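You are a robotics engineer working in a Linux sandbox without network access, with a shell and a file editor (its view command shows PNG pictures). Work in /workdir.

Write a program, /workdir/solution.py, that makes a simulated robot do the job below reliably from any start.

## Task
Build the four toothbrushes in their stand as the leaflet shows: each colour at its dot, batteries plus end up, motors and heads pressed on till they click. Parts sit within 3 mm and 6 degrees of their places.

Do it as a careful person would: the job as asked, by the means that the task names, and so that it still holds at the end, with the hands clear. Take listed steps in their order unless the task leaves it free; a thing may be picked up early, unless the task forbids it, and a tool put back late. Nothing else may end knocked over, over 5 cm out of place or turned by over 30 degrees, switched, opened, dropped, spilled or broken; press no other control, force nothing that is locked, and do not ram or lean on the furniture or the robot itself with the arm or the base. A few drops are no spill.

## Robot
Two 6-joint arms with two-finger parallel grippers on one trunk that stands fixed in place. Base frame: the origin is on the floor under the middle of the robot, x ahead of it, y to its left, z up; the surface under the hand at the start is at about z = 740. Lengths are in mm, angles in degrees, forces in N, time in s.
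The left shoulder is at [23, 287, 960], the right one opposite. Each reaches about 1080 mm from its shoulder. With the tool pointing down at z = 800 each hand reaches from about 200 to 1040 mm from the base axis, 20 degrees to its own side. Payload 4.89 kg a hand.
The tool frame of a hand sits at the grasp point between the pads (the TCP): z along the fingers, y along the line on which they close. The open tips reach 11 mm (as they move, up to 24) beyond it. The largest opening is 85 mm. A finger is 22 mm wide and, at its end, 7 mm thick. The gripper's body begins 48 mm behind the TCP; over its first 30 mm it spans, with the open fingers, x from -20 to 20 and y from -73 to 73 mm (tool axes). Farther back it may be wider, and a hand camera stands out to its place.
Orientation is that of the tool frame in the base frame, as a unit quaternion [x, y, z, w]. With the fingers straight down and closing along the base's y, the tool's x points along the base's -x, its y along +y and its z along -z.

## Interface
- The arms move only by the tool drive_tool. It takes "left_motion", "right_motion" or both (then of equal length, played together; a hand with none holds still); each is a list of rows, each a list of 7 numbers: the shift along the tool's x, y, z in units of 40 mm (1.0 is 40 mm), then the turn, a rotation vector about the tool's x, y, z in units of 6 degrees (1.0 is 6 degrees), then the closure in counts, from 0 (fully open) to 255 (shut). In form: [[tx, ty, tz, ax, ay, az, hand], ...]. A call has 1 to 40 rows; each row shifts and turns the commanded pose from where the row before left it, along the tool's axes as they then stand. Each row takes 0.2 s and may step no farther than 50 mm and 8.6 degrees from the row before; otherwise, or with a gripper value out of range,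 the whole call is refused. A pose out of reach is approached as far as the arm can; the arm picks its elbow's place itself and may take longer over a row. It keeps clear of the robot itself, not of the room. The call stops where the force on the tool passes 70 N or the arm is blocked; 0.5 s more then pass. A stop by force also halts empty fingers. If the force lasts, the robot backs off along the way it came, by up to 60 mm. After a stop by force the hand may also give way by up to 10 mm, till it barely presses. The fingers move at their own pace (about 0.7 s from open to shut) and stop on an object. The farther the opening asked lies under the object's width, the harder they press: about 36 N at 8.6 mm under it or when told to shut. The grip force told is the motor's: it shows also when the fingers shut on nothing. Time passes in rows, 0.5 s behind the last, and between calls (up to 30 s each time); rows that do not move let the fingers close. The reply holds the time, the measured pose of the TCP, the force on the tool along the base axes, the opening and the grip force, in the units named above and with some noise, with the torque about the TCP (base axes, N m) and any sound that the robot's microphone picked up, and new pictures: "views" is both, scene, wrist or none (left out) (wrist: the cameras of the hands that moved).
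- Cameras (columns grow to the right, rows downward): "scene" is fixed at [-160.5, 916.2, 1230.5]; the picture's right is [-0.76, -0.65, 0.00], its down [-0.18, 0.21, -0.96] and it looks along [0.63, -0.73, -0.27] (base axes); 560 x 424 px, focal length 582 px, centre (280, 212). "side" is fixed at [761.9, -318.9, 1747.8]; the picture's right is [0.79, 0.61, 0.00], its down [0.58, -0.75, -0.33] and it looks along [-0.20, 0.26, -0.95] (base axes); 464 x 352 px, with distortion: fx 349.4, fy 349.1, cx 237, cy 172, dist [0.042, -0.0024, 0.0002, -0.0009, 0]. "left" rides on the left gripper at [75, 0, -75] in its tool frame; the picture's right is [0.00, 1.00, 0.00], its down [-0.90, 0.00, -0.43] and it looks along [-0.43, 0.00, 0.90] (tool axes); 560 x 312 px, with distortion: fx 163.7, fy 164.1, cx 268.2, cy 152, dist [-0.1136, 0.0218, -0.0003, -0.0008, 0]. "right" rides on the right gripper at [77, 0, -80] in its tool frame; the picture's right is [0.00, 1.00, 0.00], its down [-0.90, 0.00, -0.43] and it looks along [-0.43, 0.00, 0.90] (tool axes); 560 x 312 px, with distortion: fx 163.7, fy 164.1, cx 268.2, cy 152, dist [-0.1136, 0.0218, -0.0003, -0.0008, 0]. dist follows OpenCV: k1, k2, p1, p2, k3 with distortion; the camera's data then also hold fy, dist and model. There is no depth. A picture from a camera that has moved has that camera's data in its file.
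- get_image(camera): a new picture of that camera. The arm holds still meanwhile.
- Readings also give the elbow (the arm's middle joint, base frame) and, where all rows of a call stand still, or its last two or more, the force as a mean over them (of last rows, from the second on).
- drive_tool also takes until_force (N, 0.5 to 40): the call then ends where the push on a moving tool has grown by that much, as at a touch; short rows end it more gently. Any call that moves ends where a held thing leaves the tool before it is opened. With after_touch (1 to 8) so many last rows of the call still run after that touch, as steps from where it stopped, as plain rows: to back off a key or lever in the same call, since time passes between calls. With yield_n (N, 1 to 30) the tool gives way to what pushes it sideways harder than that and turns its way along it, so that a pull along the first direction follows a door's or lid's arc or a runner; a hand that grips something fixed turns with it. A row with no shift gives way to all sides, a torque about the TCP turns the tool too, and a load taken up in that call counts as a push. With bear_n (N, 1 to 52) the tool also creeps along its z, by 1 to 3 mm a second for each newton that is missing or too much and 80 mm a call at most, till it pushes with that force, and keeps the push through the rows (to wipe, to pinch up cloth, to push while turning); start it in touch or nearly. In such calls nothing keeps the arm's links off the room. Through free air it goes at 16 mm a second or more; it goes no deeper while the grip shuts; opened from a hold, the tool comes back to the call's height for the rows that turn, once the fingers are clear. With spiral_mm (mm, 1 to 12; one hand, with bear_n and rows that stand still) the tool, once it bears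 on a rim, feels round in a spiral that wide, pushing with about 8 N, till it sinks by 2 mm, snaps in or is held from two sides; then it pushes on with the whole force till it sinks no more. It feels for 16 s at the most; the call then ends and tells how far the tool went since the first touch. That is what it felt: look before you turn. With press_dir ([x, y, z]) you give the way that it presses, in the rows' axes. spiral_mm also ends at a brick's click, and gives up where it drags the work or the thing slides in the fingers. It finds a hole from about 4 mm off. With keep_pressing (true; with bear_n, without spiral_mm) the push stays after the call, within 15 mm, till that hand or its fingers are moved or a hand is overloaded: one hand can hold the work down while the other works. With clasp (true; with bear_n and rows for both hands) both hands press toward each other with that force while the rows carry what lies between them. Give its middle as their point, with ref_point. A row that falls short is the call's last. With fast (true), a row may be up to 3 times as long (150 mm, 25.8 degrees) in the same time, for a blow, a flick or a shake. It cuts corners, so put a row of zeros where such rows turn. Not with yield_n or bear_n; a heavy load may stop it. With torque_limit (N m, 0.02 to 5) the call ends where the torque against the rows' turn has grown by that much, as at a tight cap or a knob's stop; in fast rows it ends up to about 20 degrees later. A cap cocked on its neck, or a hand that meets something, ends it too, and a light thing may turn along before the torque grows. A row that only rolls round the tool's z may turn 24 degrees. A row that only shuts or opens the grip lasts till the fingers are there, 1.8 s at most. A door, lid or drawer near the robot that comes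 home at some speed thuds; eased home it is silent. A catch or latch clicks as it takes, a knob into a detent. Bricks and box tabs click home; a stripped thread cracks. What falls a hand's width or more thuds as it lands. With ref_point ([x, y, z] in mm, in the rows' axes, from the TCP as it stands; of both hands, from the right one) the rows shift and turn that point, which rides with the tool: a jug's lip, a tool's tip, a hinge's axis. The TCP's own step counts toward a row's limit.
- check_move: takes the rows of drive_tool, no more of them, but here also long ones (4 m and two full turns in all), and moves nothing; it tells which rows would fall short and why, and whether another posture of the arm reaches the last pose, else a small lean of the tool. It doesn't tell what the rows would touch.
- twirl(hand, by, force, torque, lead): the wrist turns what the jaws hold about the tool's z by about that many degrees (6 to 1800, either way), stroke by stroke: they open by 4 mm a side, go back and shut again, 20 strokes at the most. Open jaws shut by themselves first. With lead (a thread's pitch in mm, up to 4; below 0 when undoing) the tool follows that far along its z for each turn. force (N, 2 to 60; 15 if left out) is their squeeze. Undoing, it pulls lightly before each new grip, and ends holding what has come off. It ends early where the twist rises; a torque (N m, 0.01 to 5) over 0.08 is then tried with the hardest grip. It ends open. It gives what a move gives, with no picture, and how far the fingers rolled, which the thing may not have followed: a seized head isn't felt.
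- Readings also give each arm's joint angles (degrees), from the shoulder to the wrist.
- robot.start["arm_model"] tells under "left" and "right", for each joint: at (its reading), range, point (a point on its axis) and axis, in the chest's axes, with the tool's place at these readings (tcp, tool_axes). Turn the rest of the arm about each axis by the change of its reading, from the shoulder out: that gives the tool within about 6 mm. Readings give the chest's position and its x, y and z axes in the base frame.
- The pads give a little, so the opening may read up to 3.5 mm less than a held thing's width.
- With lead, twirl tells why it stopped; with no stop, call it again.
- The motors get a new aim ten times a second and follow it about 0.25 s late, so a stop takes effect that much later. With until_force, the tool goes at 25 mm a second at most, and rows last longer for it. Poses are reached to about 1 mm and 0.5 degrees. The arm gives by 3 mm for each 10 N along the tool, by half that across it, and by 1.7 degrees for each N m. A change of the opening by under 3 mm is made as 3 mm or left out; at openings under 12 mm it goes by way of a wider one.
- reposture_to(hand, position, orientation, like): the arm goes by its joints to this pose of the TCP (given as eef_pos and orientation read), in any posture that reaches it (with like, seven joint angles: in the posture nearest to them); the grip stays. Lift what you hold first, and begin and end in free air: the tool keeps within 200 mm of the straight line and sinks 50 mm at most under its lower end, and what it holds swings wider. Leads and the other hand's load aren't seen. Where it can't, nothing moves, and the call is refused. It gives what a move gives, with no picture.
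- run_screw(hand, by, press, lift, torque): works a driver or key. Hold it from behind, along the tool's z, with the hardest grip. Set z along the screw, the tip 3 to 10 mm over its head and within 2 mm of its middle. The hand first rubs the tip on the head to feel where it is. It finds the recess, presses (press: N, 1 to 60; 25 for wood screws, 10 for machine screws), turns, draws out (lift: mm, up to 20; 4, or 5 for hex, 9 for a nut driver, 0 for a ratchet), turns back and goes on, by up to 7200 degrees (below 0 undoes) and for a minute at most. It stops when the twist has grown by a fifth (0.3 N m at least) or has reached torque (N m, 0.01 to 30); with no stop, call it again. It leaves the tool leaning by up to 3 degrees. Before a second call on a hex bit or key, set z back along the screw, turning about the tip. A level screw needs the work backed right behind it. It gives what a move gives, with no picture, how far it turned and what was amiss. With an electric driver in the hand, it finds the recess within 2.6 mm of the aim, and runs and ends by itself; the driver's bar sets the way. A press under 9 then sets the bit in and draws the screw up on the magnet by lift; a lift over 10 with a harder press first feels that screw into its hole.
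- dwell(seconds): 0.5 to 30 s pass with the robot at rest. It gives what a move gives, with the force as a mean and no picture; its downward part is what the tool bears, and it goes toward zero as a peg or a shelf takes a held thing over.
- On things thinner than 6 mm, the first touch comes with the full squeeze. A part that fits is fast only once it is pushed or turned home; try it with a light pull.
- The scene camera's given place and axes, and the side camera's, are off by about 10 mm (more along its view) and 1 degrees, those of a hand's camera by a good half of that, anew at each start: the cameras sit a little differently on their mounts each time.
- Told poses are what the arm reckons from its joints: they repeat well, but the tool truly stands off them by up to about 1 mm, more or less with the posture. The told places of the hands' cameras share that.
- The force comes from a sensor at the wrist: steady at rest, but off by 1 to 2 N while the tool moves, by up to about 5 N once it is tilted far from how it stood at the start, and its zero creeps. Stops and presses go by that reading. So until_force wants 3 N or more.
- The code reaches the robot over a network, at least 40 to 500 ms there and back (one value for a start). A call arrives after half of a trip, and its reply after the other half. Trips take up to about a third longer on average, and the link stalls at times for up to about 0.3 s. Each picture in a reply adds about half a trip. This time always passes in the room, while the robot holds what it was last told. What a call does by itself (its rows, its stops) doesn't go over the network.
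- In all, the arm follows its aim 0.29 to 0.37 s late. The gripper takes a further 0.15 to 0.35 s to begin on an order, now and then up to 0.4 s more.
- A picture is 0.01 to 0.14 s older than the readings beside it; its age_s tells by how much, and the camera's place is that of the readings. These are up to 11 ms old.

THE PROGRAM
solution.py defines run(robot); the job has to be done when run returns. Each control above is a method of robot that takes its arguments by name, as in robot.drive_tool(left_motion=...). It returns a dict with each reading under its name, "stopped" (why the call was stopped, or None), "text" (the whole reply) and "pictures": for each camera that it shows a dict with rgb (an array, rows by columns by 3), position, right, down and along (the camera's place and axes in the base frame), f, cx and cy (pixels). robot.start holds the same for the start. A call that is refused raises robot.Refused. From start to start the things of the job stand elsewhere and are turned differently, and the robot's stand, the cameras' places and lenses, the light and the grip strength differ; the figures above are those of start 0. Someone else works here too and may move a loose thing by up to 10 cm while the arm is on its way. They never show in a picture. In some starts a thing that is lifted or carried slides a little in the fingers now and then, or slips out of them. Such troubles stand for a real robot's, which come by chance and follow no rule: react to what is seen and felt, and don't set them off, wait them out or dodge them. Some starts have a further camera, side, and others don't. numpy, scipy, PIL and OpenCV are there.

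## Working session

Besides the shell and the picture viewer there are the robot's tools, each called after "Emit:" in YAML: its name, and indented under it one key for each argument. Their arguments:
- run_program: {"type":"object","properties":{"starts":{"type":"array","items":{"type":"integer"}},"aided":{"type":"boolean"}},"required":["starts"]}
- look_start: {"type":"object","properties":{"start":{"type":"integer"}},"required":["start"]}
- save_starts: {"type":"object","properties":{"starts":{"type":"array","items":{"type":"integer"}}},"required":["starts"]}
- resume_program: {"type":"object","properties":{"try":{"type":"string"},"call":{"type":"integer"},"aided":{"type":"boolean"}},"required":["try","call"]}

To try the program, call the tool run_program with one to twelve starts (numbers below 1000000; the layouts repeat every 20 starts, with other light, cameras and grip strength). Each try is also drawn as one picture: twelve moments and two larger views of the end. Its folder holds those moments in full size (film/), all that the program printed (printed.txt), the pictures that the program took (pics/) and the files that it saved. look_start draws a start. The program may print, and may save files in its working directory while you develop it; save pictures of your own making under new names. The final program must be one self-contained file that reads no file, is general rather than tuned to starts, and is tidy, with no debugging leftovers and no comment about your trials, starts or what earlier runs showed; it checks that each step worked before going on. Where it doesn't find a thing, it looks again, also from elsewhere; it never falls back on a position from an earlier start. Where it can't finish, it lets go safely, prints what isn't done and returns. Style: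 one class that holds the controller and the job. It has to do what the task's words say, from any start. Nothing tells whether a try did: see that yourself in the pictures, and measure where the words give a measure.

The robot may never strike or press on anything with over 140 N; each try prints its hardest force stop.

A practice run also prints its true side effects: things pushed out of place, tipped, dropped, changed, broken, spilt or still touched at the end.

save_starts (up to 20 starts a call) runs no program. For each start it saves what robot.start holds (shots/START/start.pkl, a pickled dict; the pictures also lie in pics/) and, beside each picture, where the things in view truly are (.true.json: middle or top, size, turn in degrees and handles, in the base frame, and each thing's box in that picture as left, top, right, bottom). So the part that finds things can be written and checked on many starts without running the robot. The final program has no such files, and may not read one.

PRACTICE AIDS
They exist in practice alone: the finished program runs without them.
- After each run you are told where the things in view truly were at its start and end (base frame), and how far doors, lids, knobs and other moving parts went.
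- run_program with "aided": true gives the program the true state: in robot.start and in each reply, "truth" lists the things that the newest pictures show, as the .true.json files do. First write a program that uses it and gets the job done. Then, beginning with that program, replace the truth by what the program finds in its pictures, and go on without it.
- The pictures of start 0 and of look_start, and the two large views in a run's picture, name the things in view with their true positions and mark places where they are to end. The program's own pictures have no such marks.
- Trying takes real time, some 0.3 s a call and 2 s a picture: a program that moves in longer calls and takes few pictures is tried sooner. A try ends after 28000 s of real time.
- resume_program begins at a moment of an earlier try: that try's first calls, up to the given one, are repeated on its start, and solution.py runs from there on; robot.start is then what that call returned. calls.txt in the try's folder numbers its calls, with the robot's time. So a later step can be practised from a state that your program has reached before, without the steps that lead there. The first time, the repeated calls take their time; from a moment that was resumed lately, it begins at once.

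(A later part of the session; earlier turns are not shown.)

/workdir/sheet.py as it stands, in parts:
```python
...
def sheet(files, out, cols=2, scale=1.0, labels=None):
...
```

Emit:
run_program:
  starts: [112,113,114,115,116,117,118,119]
  aided: true

```text
start 112: the program ran to its end; ended at 133 s after 128 calls; force stops 0; side effects: none; picture: runs/011_start112/film.png
truly, at the start (base frame, mm): toothbrush barrel middle [692.0, 187.0, 789.0], turned 34.0 degrees; toothbrush battery middle [786.0, 275.0, 765.0], turned -63.0 degrees; toothbrush barrel middle [792.0, 193.0, 789.0], turned -114.0 degrees; toothbrush battery middle [603.0, 289.0, 765.0], turned 128.0 degrees; toothbrush barrel middle [790.0, 0.0, 789.0], turned 178.0 degrees; toothbrush battery middle [561.0, -136.0, 777.0], turned -24.0 degrees; toothbrush barrel middle [699.0, 126.0, 789.0], turned -35.0 degrees; toothbrush battery middle [566.0, -38.0, 777.0], turned -151.0 degrees; red banded motor middle [683.0, -338.0, 764.0], turned 11.0 degrees; brush head middle [609.0, -405.0, 790.0], turned -90.0 degrees; yellow banded motor middle [727.0, -465.0, 755.0], turned -113.0 degrees; brush head middle [609.0, -255.0, 790.0], turned -90.0 degrees; green banded motor middle [796.0, -257.0, 764.0], turned 113.0 degrees; brush head middle [609.0, -355.0, 790.0], turned -90.0 degrees; blue banded motor middle [850.0, -333.0, 753.0], turned -110.0 degrees; brush head middle [609.0, -305.0, 790.0], turned -90.0 degrees
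truly, at the end (base frame, mm): toothbrush barrel middle [692.0, 187.0, 789.0], turned 34.0 degrees; toothbrush battery middle [786.0, 275.0, 765.0], turned -63.0 degrees; toothbrush barrel middle [792.0, 193.0, 789.0], turned -114.0 degrees; toothbrush battery middle [603.0, 289.0, 765.0], turned 128.0 degrees; toothbrush barrel middle [790.0, 0.0, 789.0], turned 178.0 degrees; toothbrush battery middle [561.0, -136.0, 777.0], turned -24.0 degrees; toothbrush barrel middle [699.0, 126.0, 789.0], turned -35.0 degrees; toothbrush battery middle [566.0, -38.0, 777.0], turned -151.0 degrees; red banded motor middle [683.0, -338.0, 764.0], turned 11.0 degrees; brush head middle [609.0, -405.0, 790.0], turned -90.0 degrees; yellow banded motor middle [727.0, -465.0, 755.0], turned -113.0 degrees; brush head middle [609.0, -255.0, 790.0], turned -90.0 degrees; green banded motor middle [796.0, -257.0, 764.0], turned 113.0 degrees; brush head middle [609.0, -355.0, 790.0], turned -90.0 degrees; blue banded motor middle [850.0, -333.0, 753.0], turned -110.0 degrees; brush head middle [609.0, -305.0, 790.0], turned -90.0 degrees
short t 8.3 pos [742.2, -90.1, 878.3] err [-6.8  0.4  0.2] [-0.2 -4.3 -0.1] F [0.2, -0.4, -0.4] w 85.1 0.0 
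short t 15.4 pos [713.4, -128.0, 877.4] err [-3.9  2.3  0.4] [ -2.4   2.  -10. ] F [-0.2, -0.2, -1.7] w 85.1 0.0 
short t 27.8 pos [852.7, -19.0, 901.4] err [-1.6 31.5 -0.6] [ 0.  -0.1 -0.1] F [0.0, -0.3, -0.5] w 85.1 0.2 
real 160.92342066764832

start 113: the program ran to its end; ended at 148 s after 128 calls; force stops 0; side effects: none; picture: runs/011_start113/film.png
truly, at the start (base frame, mm): toothbrush barrel middle [814.0, 37.0, 752.0], turned 86.0 degrees; toothbrush battery middle [790.0, 331.0, 747.0], turned 138.0 degrees; toothbrush barrel middle [660.0, 170.0, 789.0], turned -20.0 degrees; toothbrush battery middle [611.0, 120.0, 777.0], turned -158.0 degrees; toothbrush barrel middle [765.0, 200.0, 789.0], turned 75.0 degrees; toothbrush battery middle [543.0, -42.0, 777.0], turned 142.0 degrees; toothbrush barrel middle [795.0, 129.0, 777.0], turned -124.0 degrees; toothbrush battery middle [520.0, -169.0, 777.0], turned -119.0 degrees; red banded motor middle [736.0, -241.0, 764.0], turned 149.0 degrees; brush head middle [559.0, -355.0, 790.0], turned -90.0 degrees; yellow banded motor middle [732.0, -424.0, 752.0], turned -51.0 degrees; brush head middle [559.0, -205.0, 790.0], turned -90.0 degrees; green banded motor middle [790.0, -198.0, 753.0], turned 68.0 degrees; brush head middle [559.0, -305.0, 790.0], turned -90.0 degrees; blue banded motor middle [787.0, -295.0, 753.0], turned -122.0 degrees; brush head middle [559.0, -255.0, 790.0], turned -90.0 degrees
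truly, at the end (base frame, mm): toothbrush barrel middle [814.0, 37.0, 752.0], turned 86.0 degrees; toothbrush battery middle [790.0, 331.0, 747.0], turned 138.0 degrees; toothbrush barrel middle [660.0, 170.0, 789.0], turned -20.0 degrees; toothbrush battery middle [611.0, 120.0, 777.0], turned -158.0 degrees; toothbrush barrel middle [765.0, 200.0, 789.0], turned 75.0 degrees; toothbrush battery middle [543.0, -42.0, 777.0], turned 142.0 degrees; toothbrush barrel middle [795.0, 129.0, 777.0], turned -124.0 degrees; toothbrush battery middle [520.0, -169.0, 777.0], turned -119.0 degrees; red banded motor middle [736.0, -241.0, 764.0], turned 149.0 degrees; brush head middle [559.0, -355.0, 790.0], turned -90.0 degrees; yellow banded motor middle [732.0, -424.0, 752.0], turned -51.0 degrees; brush head middle [559.0, -205.0, 790.0], turned -90.0 degrees; green banded motor middle [790.0, -198.0, 753.0], turned 68.0 degrees; brush head middle [559.0, -305.0, 790.0], turned -90.0 degrees; blue banded motor middle [787.0, -295.0, 753.0], turned -122.0 degrees; brush head middle [559.0, -255.0, 790.0], turned -90.0 degrees
real 172.89495015144348

start 114: the program ran to its end; ended at 177 s after 128 calls; force stops 0; side effects: none; picture: runs/011_start114/film.png
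truly, at the start (base frame, mm): toothbrush barrel middle [744.0, 288.0, 777.0], turned 158.0 degrees; toothbrush battery middle [515.0, 520.0, 765.0], turned -49.0 degrees; toothbrush barrel middle [718.0, 222.0, 789.0], turned 34.0 degrees; toothbrush battery middle [646.0, 478.0, 765.0], turned -166.0 degrees; toothbrush barrel middle [598.0, 315.0, 789.0], turned 123.0 degrees; toothbrush battery middle [515.0, 246.0, 777.0], turned -148.0 degrees; toothbrush barrel middle [688.0, 309.0, 789.0], turned -135.0 degrees; toothbrush battery middle [508.0, 26.0, 777.0], turned 140.0 degrees; red banded motor middle [703.0, -76.0, 764.0], turned 7.0 degrees; brush head middle [509.0, -205.0, 790.0], turned -90.0 degrees; yellow banded motor middle [671.0, -286.0, 752.0], turned 56.0 degrees; brush head middle [509.0, -55.0, 790.0], turned -90.0 degrees; green banded motor middle [577.0, -44.0, 764.0], turned 40.0 degrees; brush head middle [509.0, -155.0, 790.0], turned -90.0 degrees; blue banded motor middle [696.0, -128.0, 764.0], turned 41.0 degrees; brush head middle [509.0, -105.0, 790.0], turned -90.0 degrees
truly, at the end (base frame, mm): toothbrush barrel middle [744.0, 288.0, 777.0], turned 158.0 degrees; toothbrush battery middle [515.0, 520.0, 765.0], turned -49.0 degrees; toothbrush barrel middle [718.0, 222.0, 789.0], turned 34.0 degrees; toothbrush battery middle [646.0, 478.0, 765.0], turned -166.0 degrees; toothbrush barrel middle [598.0, 315.0, 789.0], turned 123.0 degrees; toothbrush battery middle [515.0, 246.0, 777.0], turned -148.0 degrees; toothbrush barrel middle [688.0, 309.0, 789.0], turned -135.0 degrees; toothbrush battery middle [508.0, 26.0, 777.0], turned 140.0 degrees; red banded motor middle [703.0, -76.0, 764.0], turned 7.0 degrees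; brush head middle [509.0, -205.0, 790.0], turned -90.0 degrees; yellow banded motor middle [671.0, -286.0, 752.0], turned 56.0 degrees; brush head middle [509.0, -55.0, 790.0], turned -90.0 degrees; green banded motor middle [577.0, -44.0, 764.0], turned 40.0 degrees; brush head middle [509.0, -155.0, 790.0], turned -90.0 degrees; blue banded motor middle [696.0, -128.0, 764.0], turned 41.0 degrees; brush head middle [509.0, -105.0, 790.0], turned -90.0 degrees
real 199.5519471168518

start 115: the program ran to its end; ended at 135 s after 128 calls; force stops 0; side effects: none; picture: runs/011_start115/film.png
truly, at the start (base frame, mm): toothbrush barrel middle [742.0, 98.0, 789.0], turned -113.0 degrees; toothbrush battery middle [493.0, 306.0, 777.0], turned 116.0 degrees; toothbrush barrel middle [811.0, 287.0, 752.0], turned 87.0 degrees; toothbrush battery middle [488.0, 118.0, 777.0], turned -100.0 degrees; toothbrush barrel middle [821.0, 191.0, 752.0], turned 91.0 degrees; toothbrush battery middle [569.0, -13.0, 777.0], turned 91.0 degrees; toothbrush barrel middle [634.0, 190.0, 789.0], turned 165.0 degrees; toothbrush battery middle [529.0, 216.0, 777.0], turned 14.0 degrees; red banded motor middle [731.0, -170.0, 764.0], turned 175.0 degrees; brush head middle [559.0, -305.0, 790.0], turned -90.0 degrees; yellow banded motor middle [717.0, -359.0, 753.0], turned 19.0 degrees; brush head middle [559.0, -155.0, 790.0], turned -90.0 degrees; green banded motor middle [618.0, -144.0, 764.0], turned 74.0 degrees; brush head middle [559.0, -255.0, 790.0], turned -90.0 degrees; blue banded motor middle [799.0, -289.0, 752.0], turned 0.0 degrees; brush head middle [559.0, -205.0, 790.0], turned -90.0 degrees
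truly, at the end (base frame, mm): toothbrush barrel middle [742.0, 98.0, 789.0], turned -113.0 degrees; toothbrush battery middle [493.0, 306.0, 777.0], turned 116.0 degrees; toothbrush barrel middle [811.0, 287.0, 752.0], turned 87.0 degrees; toothbrush battery middle [488.0, 118.0, 777.0], turned -100.0 degrees; toothbrush barrel middle [821.0, 191.0, 752.0], turned 91.0 degrees; toothbrush battery middle [569.0, -13.0, 777.0], turned 91.0 degrees; toothbrush barrel middle [634.0, 190.0, 789.0], turned 165.0 degrees; toothbrush battery middle [529.0, 216.0, 777.0], turned 14.0 degrees; red banded motor middle [731.0, -170.0, 764.0], turned 175.0 degrees; brush head middle [559.0, -305.0, 790.0], turned -90.0 degrees; yellow banded motor middle [717.0, -359.0, 753.0], turned 19.0 degrees; brush head middle [559.0, -155.0, 790.0], turned -90.0 degrees; green banded motor middle [618.0, -144.0, 764.0], turned 74.0 degrees; brush head middle [559.0, -255.0, 790.0], turned -90.0 degrees; blue banded motor middle [799.0, -289.0, 752.0], turned 0.0 degrees; brush head middle [559.0, -205.0, 790.0], turned -90.0 degrees
real 163.16834688186646

start 116: the program ran to its end; ended at 150 s after 128 calls; force stops 0; side effects: none; picture: runs/011_start116/film.png
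truly, at the start (base frame, mm): toothbrush barrel middle [856.0, -98.0, 789.0], turned 37.0 degrees; toothbrush battery middle [544.0, 174.0, 747.0], turned 90.0 degrees; toothbrush barrel middle [846.0, -18.0, 789.0], turned 113.0 degrees; toothbrush battery middle [642.0, -116.0, 777.0], turned -67.0 degrees; toothbrush barrel middle [861.0, -199.0, 789.0], turned -105.0 degrees; toothbrush battery middle [592.0, 81.0, 777.0], turned -26.0 degrees; toothbrush barrel middle [885.0, 148.0, 778.0], turned -12.0 degrees; toothbrush battery middle [724.0, 172.0, 777.0], turned 163.0 degrees; red banded motor middle [763.0, -307.0, 764.0], turned 61.0 degrees; brush head middle [659.0, -405.0, 790.0], turned -90.0 degrees; yellow banded motor middle [850.0, -471.0, 752.0], turned -79.0 degrees; brush head middle [659.0, -255.0, 790.0], turned -90.0 degrees; green banded motor middle [853.0, -279.0, 764.0], turned -68.0 degrees; brush head middle [659.0, -355.0, 790.0], turned -90.0 degrees; blue banded motor middle [762.0, -370.0, 766.0], turned 139.0 degrees; brush head middle [659.0, -305.0, 790.0], turned -90.0 degrees
truly, at the end (base frame, mm): toothbrush barrel middle [856.0, -98.0, 789.0], turned 37.0 degrees; toothbrush battery middle [544.0, 174.0, 747.0], turned 90.0 degrees; toothbrush barrel middle [846.0, -18.0, 789.0], turned 113.0 degrees; toothbrush battery middle [642.0, -116.0, 777.0], turned -67.0 degrees; toothbrush barrel middle [861.0, -199.0, 789.0], turned -105.0 degrees; toothbrush battery middle [592.0, 81.0, 777.0], turned -26.0 degrees; toothbrush barrel middle [885.0, 148.0, 778.0], turned -12.0 degrees; toothbrush battery middle [724.0, 172.0, 777.0], turned 163.0 degrees; red banded motor middle [763.0, -307.0, 764.0], turned 61.0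 degrees; brush head middle [659.0, -405.0, 790.0], turned -90.0 degrees; yellow banded motor middle [850.0, -471.0, 752.0], turned -79.0 degrees; brush head middle [659.0, -255.0, 790.0], turned -90.0 degrees; green banded motor middle [853.0, -279.0, 764.0], turned -68.0 degrees; brush head middle [659.0, -355.0, 790.0], turned -90.0 degrees; blue banded motor middle [762.0, -370.0, 766.0], turned 139.0 degrees; brush head middle [659.0, -305.0, 790.0], turned -90.0 degrees
short t 9.7 pos [779.3, -89.7, 877.8] err [-19.7   0.8  -0.3] [ -0.2 -12.4   0. ] F [-0.1, 0.1, -0.1] w 85.1 0.1 
short t 16.9 pos [754.9, -125.7, 877.8] err [-12.4   4.6   0.8] [ -7.8   6.7 -31.5] F [-0.1, -0.2, -0.3] w 85.1 0.0 
short t 30.4 pos [903.1, 84.4, 902.1] err [-1.200e+00  1.349e+02  1.000e-01] [ 0.  -0.3  0.1] F [0.1, 0.2, 0.0] w 85.1 0.0 
short t 39.8 pos [818.9, -86.2, 876.4] err [-42.1 112.8   6.4] [ -0.3  -0.2 -15.7] F [0.0, 0.0, 0.1] w 85.1 0.1 
short t 41.2 pos [818.3, -88.1, 876.3] err [-42.7 110.9   6.3] [-0.5 -0.1 53.3] F [0.1, -0.1, 0.1] w 85.1 0.0 
short t 48.4 pos [809.2, -100.9, 869.2] err [-46.8  -2.9  -0.8] [ 0.2 -0.   0. ] F [-0.1, 0.4, 0.5] w 85.1 0.0 
short t 49.9 pos [811.9, -99.3, 868.8] err [-44.1  -1.3  -1.2] [-0.2 -0.6 62.8] F [0.0, -0.2, -0.4] w 85.1 0.2 
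real 175.46259450912476

start 117: the program ran to its end; ended at 133 s after 128 calls; force stops 0; side effects: none; picture: runs/011_start117/film.png
truly, at the start (base frame, mm): toothbrush barrel middle [723.0, 19.0, 752.0], turned 93.0 degrees; toothbrush battery middle [419.0, 369.0, 777.0], turned 122.0 degrees; toothbrush barrel middle [640.0, 244.0, 789.0], turned 84.0 degrees; toothbrush battery middle [671.0, 436.0, 765.0], turned -87.0 degrees; toothbrush barrel middle [652.0, 83.0, 789.0], turned 133.0 degrees; toothbrush battery middle [489.0, 245.0, 777.0], turned -136.0 degrees; toothbrush barrel middle [695.0, 105.0, 777.0], turned 98.0 degrees; toothbrush battery middle [491.0, -34.0, 777.0], turned -138.0 degrees; red banded motor middle [692.0, -141.0, 752.0], turned -95.0 degrees; brush head middle [459.0, -255.0, 790.0], turned -90.0 degrees; yellow banded motor middle [690.0, -277.0, 753.0], turned 42.0 degrees; brush head middle [459.0, -105.0, 790.0], turned -90.0 degrees; green banded motor middle [540.0, -103.0, 764.0], turned -23.0 degrees; brush head middle [459.0, -205.0, 790.0], turned -90.0 degrees; blue banded motor middle [750.0, -200.0, 752.0], turned 28.0 degrees; brush head middle [459.0, -155.0, 790.0], turned -90.0 degrees
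truly, at the end (base frame, mm): toothbrush barrel middle [723.0, 19.0, 752.0], turned 93.0 degrees; toothbrush battery middle [419.0, 369.0, 777.0], turned 122.0 degrees; toothbrush barrel middle [640.0, 244.0, 789.0], turned 84.0 degrees; toothbrush battery middle [671.0, 436.0, 765.0], turned -87.0 degrees; toothbrush barrel middle [652.0, 83.0, 789.0], turned 133.0 degrees; toothbrush battery middle [489.0, 245.0, 777.0], turned -136.0 degrees; toothbrush barrel middle [695.0, 105.0, 777.0], turned 98.0 degrees; toothbrush battery middle [491.0, -34.0, 777.0], turned -138.0 degrees; red banded motor middle [692.0, -141.0, 752.0], turned -95.0 degrees; brush head middle [459.0, -255.0, 790.0], turned -90.0 degrees; yellow banded motor middle [690.0, -277.0, 753.0], turned 42.0 degrees; brush head middle [459.0, -105.0, 790.0], turned -90.0 degrees; green banded motor middle [540.0, -103.0, 764.0], turned -23.0 degrees; brush head middle [459.0, -205.0, 790.0], turned -90.0 degrees; blue banded motor middle [750.0, -200.0, 752.0], turned 28.0 degrees; brush head middle [459.0, -155.0, 790.0], turned -90.0 degrees
real 157.89893627166748

start 118: the program ran to its end; ended at 174 s after 128 calls; force stops 0; side effects: none; picture: runs/011_start118/film.png
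truly, at the start (base frame, mm): toothbrush barrel middle [750.0, 283.0, 789.0], turned -91.0 degrees; toothbrush battery middle [486.0, 128.0, 777.0], turned 137.0 degrees; toothbrush barrel middle [790.0, 143.0, 777.0], turned -173.0 degrees; toothbrush battery middle [580.0, 414.0, 765.0], turned 119.0 degrees; toothbrush barrel middle [737.0, 216.0, 789.0], turned 106.0 degrees; toothbrush battery middle [596.0, 245.0, 777.0], turned -63.0 degrees; toothbrush barrel middle [656.0, 196.0, 789.0], turned 17.0 degrees; toothbrush battery middle [472.0, 328.0, 777.0], turned -74.0 degrees; red banded motor middle [788.0, -218.0, 753.0], turned -64.0 degrees; brush head middle [559.0, -305.0, 790.0], turned -90.0 degrees; yellow banded motor middle [715.0, -455.0, 752.0], turned 59.0 degrees; brush head middle [559.0, -155.0, 790.0], turned -90.0 degrees; green banded motor middle [696.0, -155.0, 794.0], turned -90.0 degrees; brush head middle [559.0, -255.0, 790.0], turned -90.0 degrees; blue banded motor middle [765.0, -280.0, 764.0], turned -30.0 degrees; brush head middle [559.0, -205.0, 790.0], turned -90.0 degrees
truly, at the end (base frame, mm): toothbrush barrel middle [750.0, 283.0, 789.0], turned -91.0 degrees; toothbrush battery middle [486.0, 128.0, 777.0], turned 137.0 degrees; toothbrush barrel middle [790.0, 143.0, 777.0], turned -173.0 degrees; toothbrush battery middle [580.0, 414.0, 765.0], turned 119.0 degrees; toothbrush barrel middle [737.0, 216.0, 789.0], turned 106.0 degrees; toothbrush battery middle [596.0, 245.0, 777.0], turned -63.0 degrees; toothbrush barrel middle [656.0, 196.0, 789.0], turned 17.0 degrees; toothbrush battery middle [472.0, 328.0, 777.0], turned -74.0 degrees; red banded motor middle [788.0, -218.0, 753.0], turned -64.0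 degrees; brush head middle [559.0, -305.0, 790.0], turned -90.0 degrees; yellow banded motor middle [715.0, -455.0, 752.0], turned 59.0 degrees; brush head middle [559.0, -155.0, 790.0], turned -90.0 degrees; green banded motor middle [696.0, -155.0, 794.0], turned -90.0 degrees; brush head middle [559.0, -255.0, 790.0], turned -90.0 degrees; blue banded motor middle [765.0, -280.0, 764.0], turned -30.0 degrees; brush head middle [559.0, -205.0, 790.0], turned -90.0 degrees
real 197.19463467597961

start 119: the program ran to its end; ended at 131 s after 128 calls; force stops 0; side effects: none; picture: runs/011_start119/film.png
truly, at the start (base frame, mm): toothbrush barrel middle [787.0, 88.0, 777.0], turned -58.0 degrees; toothbrush battery middle [578.0, -111.0, 777.0], turned 144.0 degrees; toothbrush barrel middle [828.0, 224.0, 752.0], turned -88.0 degrees; toothbrush battery middle [653.0, 318.0, 765.0], turned 107.0 degrees; toothbrush barrel middle [792.0, -206.0, 777.0], turned -58.0 degrees; toothbrush battery middle [516.0, 213.0, 777.0], turned 109.0 degrees; toothbrush barrel middle [745.0, 144.0, 789.0], turned 79.0 degrees; toothbrush battery middle [607.0, 309.0, 765.0], turned -178.0 degrees; red banded motor middle [748.0, -296.0, 764.0], turned 151.0 degrees; brush head middle [559.0, -405.0, 790.0], turned -90.0 degrees; yellow banded motor middle [730.0, -492.0, 752.0], turned 138.0 degrees; brush head middle [559.0, -255.0, 790.0], turned -90.0 degrees; green banded motor middle [626.0, -262.0, 764.0], turned 0.0 degrees; brush head middle [559.0, -355.0, 790.0], turned -90.0 degrees; blue banded motor middle [804.0, -360.0, 752.0], turned 28.0 degrees; brush head middle [559.0, -305.0, 790.0], turned -90.0 degrees
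truly, at the end (base frame, mm): toothbrush barrel middle [787.0, 88.0, 777.0], turned -58.0 degrees; toothbrush battery middle [578.0, -111.0, 777.0], turned 144.0 degrees; toothbrush barrel middle [828.0, 224.0, 752.0], turned -88.0 degrees; toothbrush battery middle [653.0, 318.0, 765.0], turned 107.0 degrees; toothbrush barrel middle [792.0, -206.0, 777.0], turned -58.0 degrees; toothbrush battery middle [516.0, 213.0, 777.0], turned 109.0 degrees; toothbrush barrel middle [745.0, 144.0, 789.0], turned 79.0 degrees; toothbrush battery middle [607.0, 309.0, 765.0], turned -178.0 degrees; red banded motor middle [748.0, -296.0, 764.0], turned 151.0 degrees; brush head middle [559.0, -405.0, 790.0], turned -90.0 degrees; yellow banded motor middle [730.0, -492.0, 752.0], turned 138.0 degrees; brush head middle [559.0, -255.0, 790.0], turned -90.0 degrees; green banded motor middle [626.0, -262.0, 764.0], turned 0.0 degrees; brush head middle [559.0, -355.0, 790.0], turned -90.0 degrees; blue banded motor middle [804.0, -360.0, 752.0], turned 28.0 degrees; brush head middle [559.0, -305.0, 790.0], turned -90.0 degrees
short t 35.5 pos [769.3, -154.1, 872.9] err [-22.7  51.9   2.9] [-0.3 -0.  -7.2] F [0.3, 0.3, -0.4] w 85.2 0.1 
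short t 36.6 pos [769.4, -156.0, 872.8] err [-22.6  50.    2.8] [-0.5  0.  59.1] F [-0.2, -0.2, -0.3] w 85.2 0.1 
real 155.35473322868347
```

```bash
cd /workdir && ls && cat base.py && cat cam.py
```

```text
base.py
cal1.py
cam.py
exp1.py
exp2.py
exp3.py
exp4.py
exp5.py
exp6.py
exp7.py
exp8.py
fix0.pkl
m2.py
m3.py
meas.py
pics
runs
sheet.py
shots
solution.py
start0
v
import numpy as np, pickle, time
from scipy.spatial.transform import Rotation as Rot
DOWN=np.diag([-1.,1.,-1.])
def rz(d): return Rot.from_euler('z',d,degrees=True).as_matrix()
def ry(d): return Rot.from_euler('y',d,degrees=True).as_matrix()
def rx(d): return Rot.from_euler('x',d,degrees=True).as_matrix()
def ori(yaw=0,pitch=0,roll=0): return rz(yaw)@DOWN@ry(pitch)@rx(roll)
class B:
    def __init__(s,robot):
        s.r=robot; s.last=dict(robot.start); s.grip={'left':0,'right':0}; s.log=[]; s.cmd={h:s.pose(h) for h in ('left','right')}
    def upd(s,rep):
        s.last.update(rep); return rep
    def pose(s,h):
        return np.array(s.last[h+'_eef_pos'],float),Rot.from_quat(s.last[h+'_orientation']).as_matrix()
    def rows(s,h,p,R,step=45,ang=8,grip=None,p0=None,R0=None):
        if p0 is None: p0,R0=s.cmd[h]
        p=np.array(p,float); R=R0 if R is None else R
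        rv=Rot.from_matrix(R0.T@R).as_rotvec()
        n=max(1,int(np.ceil(max(np.linalg.norm(p-p0)/step,np.degrees(np.linalg.norm(rv))/ang))))
        out=[];Rc=R0
        g=s.grip[h] if grip is None else grip
        for i in range(n):
            out.append([*(Rc.T@(p-p0)/n/40),*(np.degrees(rv)/n/6),g]); Rc=Rc@Rot.from_rotvec(rv/n).as_matrix()
        return [[float(v) for v in r] for r in out]
    def go(s,h,p,R=None,grip=None,step=45,ang=8,still=0,resync=True,**kw):
        if grip is not None: s.grip[h]=grip
        rows=s.rows(h,p,R,step,ang)+[[0,0,0,0,0,0,s.grip[h]]]*still
        p0,R0=s.cmd[h]; s.cmd[h]=(np.array(p,float),R0 if R is None else R)
        while rows:
            rep=s.upd(s.r.drive_tool(**{h+'_motion':rows[:40]},**kw)); rows=rows[40:]
            if rep['stopped']:
                d=s.cmd[h][0]-p0; d/=max(1e-9,np.linalg.norm(d)); s.cmd[h]=(p0+d*((s.pose(h)[0]-p0)@d),s.cmd[h][1]); break
        if not kw and not rep['stopped'] and np.linalg.norm(s.pose(h)[0]-s.cmd[h][0])>1.6 and resync:
            print('resync',(s.pose(h)[0]-s.cmd[h][0]).round(1)); t=s.cmd[h]; s.cmd[h]=s.pose(h); return s.go(h,*t,still=still,resync=False)
        return rep
    def hand(s,h,g,**kw):
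        s.grip[h]=g
        return s.upd(s.r.drive_tool(**{h+'_motion':[[0,0,0,0,0,0,g]]},**kw))
    def shot(s,cam,tag=''):
        rep=s.r.get_image(camera=cam); s.upd({k:v for k,v in rep.items() if k!='pictures'})
        s.log.append(dict(cam=cam,tag=tag,pic=rep['pictures'][cam],state={k:v for k,v in s.last.items() if k not in('pictures','text')}))
        return rep
    def save(s,name='log.pkl'): pickle.dump(s.log,open(name,'wb'))
    def brief(s,h,tag=''):
        L=s.last; p,R=s.pose(h); c,Rc=s.cmd[h]
        print(tag,'t',L['clock'],'pos',L[h+'_eef_pos'],'err',(p-c).round(1),np.degrees(Rot.from_matrix(R@Rc.T).as_rotvec()).round(1),'F',L[h+'_wrist_force'],'w',L[h+'_grip_width'],L[h+'_grasp_force'],(L.get('stopped') or '')[:60])
    def extra(s,rep):
        print('   >>',{k:v for k,v in rep.items() if not k.startswith(('left_','right_','chest','text','pictures','truth','clock','left joints','right joints'))})
    def aimcam(s,h,C,R,d,lift=0.26):
        look=R@np.array([-np.sin(lift),0,np.cos(lift)]); return np.array(C,float)-look*d-R@np.array([75,0,-75])
import numpy as np, cv2, pickle
from scipy.spatial.transform import Rotation as Rot
from scipy.optimize import least_squares
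class V:
    def __init__(s,pic,name='',fix=None):
        s.name=name; s.rgb=pic['rgb']; s.pic=pic
        R=np.array([pic['right'],pic['down'],pic['along']]).T
        u,_,vt=np.linalg.svd(R); s.R0=u@vt; s.p0=np.array(pic['position'],float)
        s.K=np.array([pic['f'],pic.get('fy',pic['f']),pic['cx'],pic['cy']]); s.d=np.array(pic.get('dist',np.zeros(5)))
        s.set(np.zeros(6) if fix is None else fix)
    def set(s,fix):
        s.R=s.R0@Rot.from_rotvec(np.radians(fix[3:6])).as_matrix(); s.p=s.p0+s.R0@fix[:3]
    def proj(s,P,off=-0.5):
        q=(np.asarray(P,float)-s.p)@s.R; x=q[...,0]/q[...,2]; y=q[...,1]/q[...,2]
        k1,k2,p1,p2,k3=s.d; r2=x*x+y*y; g=1+r2*(k1+r2*(k2+r2*k3))
        xd=x*g+2*p1*x*y+p2*(r2+2*x*x); yd=y*g+p1*(r2+2*y*y)+2*p2*x*y
        return np.stack([xd*s.K[0]+s.K[2]+off,yd*s.K[1]+s.K[3]+off],-1)
    def ray(s,uv):
        uv=np.asarray(uv,float)+0.5; K=np.array([[s.K[0],0,s.K[2]],[0,s.K[1],s.K[3]],[0,0,1]])
        n=cv2.undistortPointsIter(uv.reshape(-1,1,2),K,s.d,None,None,(3,50,1e-9)).reshape(uv.shape)
        d=np.concatenate([n,np.ones(n.shape[:-1]+(1,))],-1)@s.R.T
        return d/np.linalg.norm(d,axis=-1,keepdims=True)
    def onz(s,uv,z):
        d=s.ray(uv); return s.p+d*((z-s.p[2])/d[...,2])[...,None]
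    def ortho(s,x0,x1,y0,y1,z,res=1.0):
        X,Y=np.meshgrid(np.arange(x1,x0,-res),np.arange(y1,y0,-res),indexing='ij')
        uv=s.proj(np.stack([X,Y,np.full_like(X,z,dtype=float)],-1)).astype(np.float32)
        return cv2.remap(s.rgb,uv[...,0],uv[...,1],cv2.INTER_CUBIC),X,Y
```

```bash
cd /workdir && cat exp8.py && cat cal1.py && cat meas.py && cat sheet.py
```

```text
def run(robot):
    b=B(robot); t=time.time()
    T={}
    def note(rep):
        for x in rep.get('truth',[]): T[(x['name'],tuple(np.round(np.array(x['centre'])/15)))]=x
    note(robot.start)
    hs=[x['centre'] for x in T.values() if x['name']=='brush head']
    O=np.array([hs[0][0]+110.3,max(x[1] for x in hs)+164.5,752])
    things=list(T.values())
    def go(h,p,R):
        rows=b.rows(h,p,R,90,16); b.cmd[h]=(np.array(p,float),R)
        rep=b.upd(robot.drive_tool(**{h+'_motion':rows+[[0]*7]*2},fast=True))
        if rep['stopped'] or np.linalg.norm(b.pose(h)[0]-p)>3: b.brief(h,'short'); b.cmd[h]=b.pose(h)
    def shot(h,tag):
        rep=b.shot(h,tag); b.log[-1]['truth']=rep.get('truth')
    park={'left':[430,430,1010],'right':[430,-430,1010]}
    go('left',[560,190,1020],ori()); go('right',[560,-190,1020],ori())
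    shot('left','lookout'); shot('right','lookout')
    for h,o,s in (('left','right',1),('right','left',-1)):
        go(o,park[o],ori())
        D=O+[-32,0,33]
        for yaw,pitch,roll,d in [(0,0,0,175),(0,20,0,190),(0,-30,0,165),(-85*s,0,0,175),(0,0,-25*s,175),(85*s,0,0,175)]:
            R=ori(yaw,pitch,roll); p=b.aimcam(h,D,R,d); p[2]=max(p[2],O[2]+125); go(h,p,R); shot(h,'cal')
        for x,y,yaw in [(-60,130,80),(-40,300,80),(60,400,0),(90,220,0),(90,40,0),(-140,60,0),(-140,230,0),(-140,400,0)]:
            R=ori(yaw*s); c=O+[x-30*(yaw==0),y*s-30*s*(yaw!=0),225]; go(h,c-R@[75,0,-75],R); shot(h,'survey')
        mine=[x for x in things if (('barrel' in x['name'] or 'battery' in x['name'])==(h=='left'))]
        mine.sort(key=lambda x:x['centre'][1])
        for i,x in enumerate(mine):
            for yaw in ([0,70*s] if i%2 else [70*s,0]):
                go(h,[*x['centre'][:2],O[2]+118],ori(yaw)); shot(h,('close',x['name'],x['centre']))
        go(h,[560,250*s,1000],ori())
    pickle.dump(dict(log=b.log,things=things,O=O,start={k:v for k,v in robot.start.items() if k!='pictures'}),open('log.pkl','wb')); print('real',time.time()-t)
from cam import *
from sheet import sheet
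import sys
L=pickle.load(open('runs/003_start0/log.pkl','rb'))
vs=[V(l['pic'],l['cam']) for l in L]
obs=[]
for i,v in enumerate(vs):
    im,X,Y=v.ortho(600,700,-140,150,785,0.4)
    f=im.astype(np.float32)
    ch=cv2.GaussianBlur(f.max(2)-f.min(2),(0,0),1.5)
    n,lab,st,cen=cv2.connectedComponentsWithStats((ch>38).astype(np.uint8))
    for k in range(1,n):
        a=st[k,4]*0.16
        if not 80<a<260 or abs(st[k,2]-st[k,3])>4: continue
        m=lab==k; x,y=X[m].mean(),Y[m].mean()
        if abs(x-636)>10: continue
        j=int(round((95-y)/60))
        r=np.hypot(X-x,Y-y); cin=f[r<4].mean(0); co=np.median(f[(r>9.5)&(r<11)],0)
        w=((f-co)@(cin-co))/((cin-co)@(cin-co)); w=np.clip((w-0.3)/0.4,0,1)*(r<9.5)
        x,y=(X*w).sum()/w.sum(),(Y*w).sum()/w.sum()
        obs.append((i,j,v.proj([x,y,785.])))
print(len(obs))
def res(x,sel,off,k=0):
    P=x[6:18].reshape(4,3); out=[]
    for i,j,uv in sel:
        vs[i].set(x[:6]); out.append(vs[i].proj(P[j],off)-uv)
    return np.concatenate(out)
fix={}
for h in ('left','right'):
  for off in (-0.5,):
    sel=[o for o in obs if vs[o[0]].name==h]
    x0=np.r_[np.zeros(6),np.array([[636,95-60*j,785] for j in range(4)]).ravel()]
    r=least_squares(res,x0,args=(sel,off),loss='soft_l1',f_scale=0.3)
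    cov=np.linalg.inv(r.jac.T@r.jac)*np.mean(r.fun**2)
    print(h,off,'rms',np.sqrt(np.mean(r.fun**2)).round(3),r.x[:6].round(2),np.sqrt(np.diag(cov))[:9].round(2)); print(r.x[6:].reshape(4,3).round(2))
    fix[h]=r.x[:6]
pickle.dump(fix,open('fix0.pkl','wb'))
from cam import *
fix=pickle.load(open('fix0.pkl','rb'))
L=pickle.load(open('runs/003_start0/log.pkl','rb'))+pickle.load(open('runs/002_start0/log.pkl','rb'))
vs=[V(l['pic'],l['cam'],fix.get(l['cam'])) for l in L]
def edgefit(points,x0,views,span=3.0,iters=4,pol=0):
    """points(x)->(P,N) 3d contour points & 3d outward dirs"""
    x=np.array(x0,float)
    for it in range(iters):
        P,N=points(x); obs=[]
        t=np.arange(-span,span+.01,.25)
        for v in views:
            uv=v.proj(P); n=v.proj(P+N*.1)-uv; n/=np.linalg.norm(n,axis=1,keepdims=True)
            S=(uv[:,None]+n[:,None]*t[None,:,None]).astype(np.float32)
            im=cv2.GaussianBlur(v.rgb.astype(np.float32),(0,0),0.7)
            im=(im/255)**2.2*255 if pol==2 else im
            pr=cv2.remap(im,S[...,0],S[...,1],cv2.INTER_CUBIC)
            g=np.linalg.norm(pr[:,4:]-pr[:,:-4],axis=2); k=g.argmax(1)
            q=(P-v.p)@v.R
            ok=(k>0)&(k<g.shape[1]-1)&(g.max(1)>4)&(uv[:,0]>8)&(uv[:,0]<552)&(uv[:,1]>5)&(uv[:,1]<170)&(q[:,2]>0)
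            obs.append((v,ok,uv+n*t[2:-2][k][:,None],n))
        def res(x):
            P,_=points(x); return np.concatenate([((v.proj(P[ok])-m[ok])*n[ok]).sum(1) for v,ok,m,n in obs if ok.any()])
        r=least_squares(res,x,loss='cauchy',f_scale=0.3); x=r.x; span=max(2,span-1)
    return x.round(2),len(r.fun),np.median(abs(r.fun)).round(2)
a=np.linspace(0,2*np.pi,32,endpoint=False); U=np.c_[np.cos(a),np.sin(a),0*a]
circ=lambda x:(x[:3]+x[3]*U,U)
def line(axis,lo,hi):
    def f(x):
        t=np.linspace(lo,hi,20); P=np.zeros((20,3)); P[:,1-axis]=t; P[:,axis]=x[0]; P[:,2]=x[1]; N=np.zeros((20,3)); N[:,axis]=1
        return P,N
    return f
if __name__=='__main__':
  W=[v for v in vs if v.name!='scene']
  for j in range(4): print('hole',edgefit(circ,[669,99.5-60*j,785,12.5],W[:26]),'dot',edgefit(circ,[637,99.5-60*j,785,7],W[:26]))
  v=vs[12]
  im,X,Y=v.ortho(420,860,-420,420,752,0.5); im=im[...,::-1].copy()
  for x in range(450,860,50): cv2.line(im,(0,int((860-x)*2)),(1680,int((860-x)*2)),(0,0,255),1); cv2.putText(im,str(x),(0,int((860-x)*2)-2),0,.5,(0,0,255))
  for y in range(-400,420,50): cv2.line(im,(int((420-y)*2),0),(int((420-y)*2),900),(0,0,255),1); cv2.putText(im,str(y),(int((420-y)*2),12),0,.5,(0,0,255))
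  cv2.imwrite('v/a.png',im)
import sys, cv2, numpy as np
def sheet(files, out, cols=2, scale=1.0, labels=None):
    ims=[cv2.imread(f) if isinstance(f,str) else f for f in files]
    ims=[cv2.resize(i,None,fx=scale,fy=scale,interpolation=cv2.INTER_CUBIC) for i in ims]
    h=max(i.shape[0] for i in ims); w=max(i.shape[1] for i in ims)
    rows=(len(ims)+cols-1)//cols
    S=np.zeros((rows*h,cols*w,3),np.uint8)
    for k,i in enumerate(ims):
        r,c=divmod(k,cols); S[r*h:r*h+i.shape[0],c*w:c*w+i.shape[1]]=i
        lab=labels[k] if labels else (files[k][-22:] if isinstance(files[k],str) else str(k))
        cv2.putText(S,lab,(c*w+3,r*h+14),cv2.FONT_HERSHEY_SIMPLEX,0.45,(0,255,255),1)
    cv2.imwrite(out,S)
if __name__=='__main__':
    sheet(sys.argv[4:],sys.argv[1],int(sys.argv[2]),float(sys.argv[3]))
```

```bash
cd /workdir && cat > dat.py <<'E'
import pickle,glob,numpy as np
def load(n):
    return pickle.load(open(glob.glob(f'runs/*_start{n}/log.pkl')[0],'rb'))
E
python3 -c "
from dat import *
from sheet import sheet
D=load(103)
print(D['O'])
for t in D['things']: print(t['name'],np.round(np.array(t['centre'])-D['O'],1),t.get('size'),t.get('yaw'),t.get('tilt'))
L=D['log']
ims=[l['pic']['rgb'][...,::-1] for l in L]
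print(len(ims)); print(L[0]['pic'].keys())
sheet([ims[i] for i in (0,1,2,3,8,9,10,11,12,13,14,15)],'v/a.png',3,1.0,[str(L[i]['tag']) for i in (0,1,2,3,8,9,10,11,12,13,14,15)])
"
```

```text
[719.3  59.5 752. ]
toothbrush barrel [138.7  41.5   3. ] [24.0, 24.0, 75.0] 86.0 85
toothbrush battery [-160.3  374.5   13. ] [14.0, 14.0, 50.0] 68.0 0
toothbrush barrel [-26.3 158.5  37. ] [24.0, 24.0, 75.0] 129.0 0
toothbrush battery [-16.3 395.5  13. ] [14.0, 14.0, 50.0] 156.0 0
toothbrush barrel [ 123.7 -102.5   25. ] [24.0, 24.0, 75.0] -21.0 0
toothbrush battery [-125.3 -120.5   25. ] [14.0, 14.0, 50.0] 29.0 0
toothbrush barrel [125.7 -24.5  25. ] [24.0, 24.0, 75.0] 46.0 0
toothbrush battery [-230.3 -135.5   -5. ] [14.0, 14.0, 50.0] 87.0 90
red banded motor [ -69.3 -230.5   12. ] [24.0, 24.0, 73.0] -178.0 91
brush head [-110.3 -314.5   38. ] [13.0, 17.0, 76.0] -90.0 0
yellow banded motor [  89.7 -300.5   12. ] [24.0, 24.0, 73.0] 91.0 91
brush head [-110.3 -164.5   38. ] [13.0, 17.0, 76.0] -90.0 0
green banded motor [ -70.3 -178.5   12. ] [24.0, 24.0, 73.0] -47.0 91
brush head [-110.3 -264.5   38. ] [13.0, 17.0, 76.0] -90.0 0
blue banded motor [  26.7 -264.5   42. ] [24.0, 24.0, 73.0] -90.0 0
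brush head [-110.3 -214.5   38. ] [13.0, 17.0, 76.0] -90.0 0
62
dict_keys(['position', 'right', 'down', 'along', 'f', 'cx', 'cy', 'fy', 'dist', 'model', 'age_s', 'rgb'])
```

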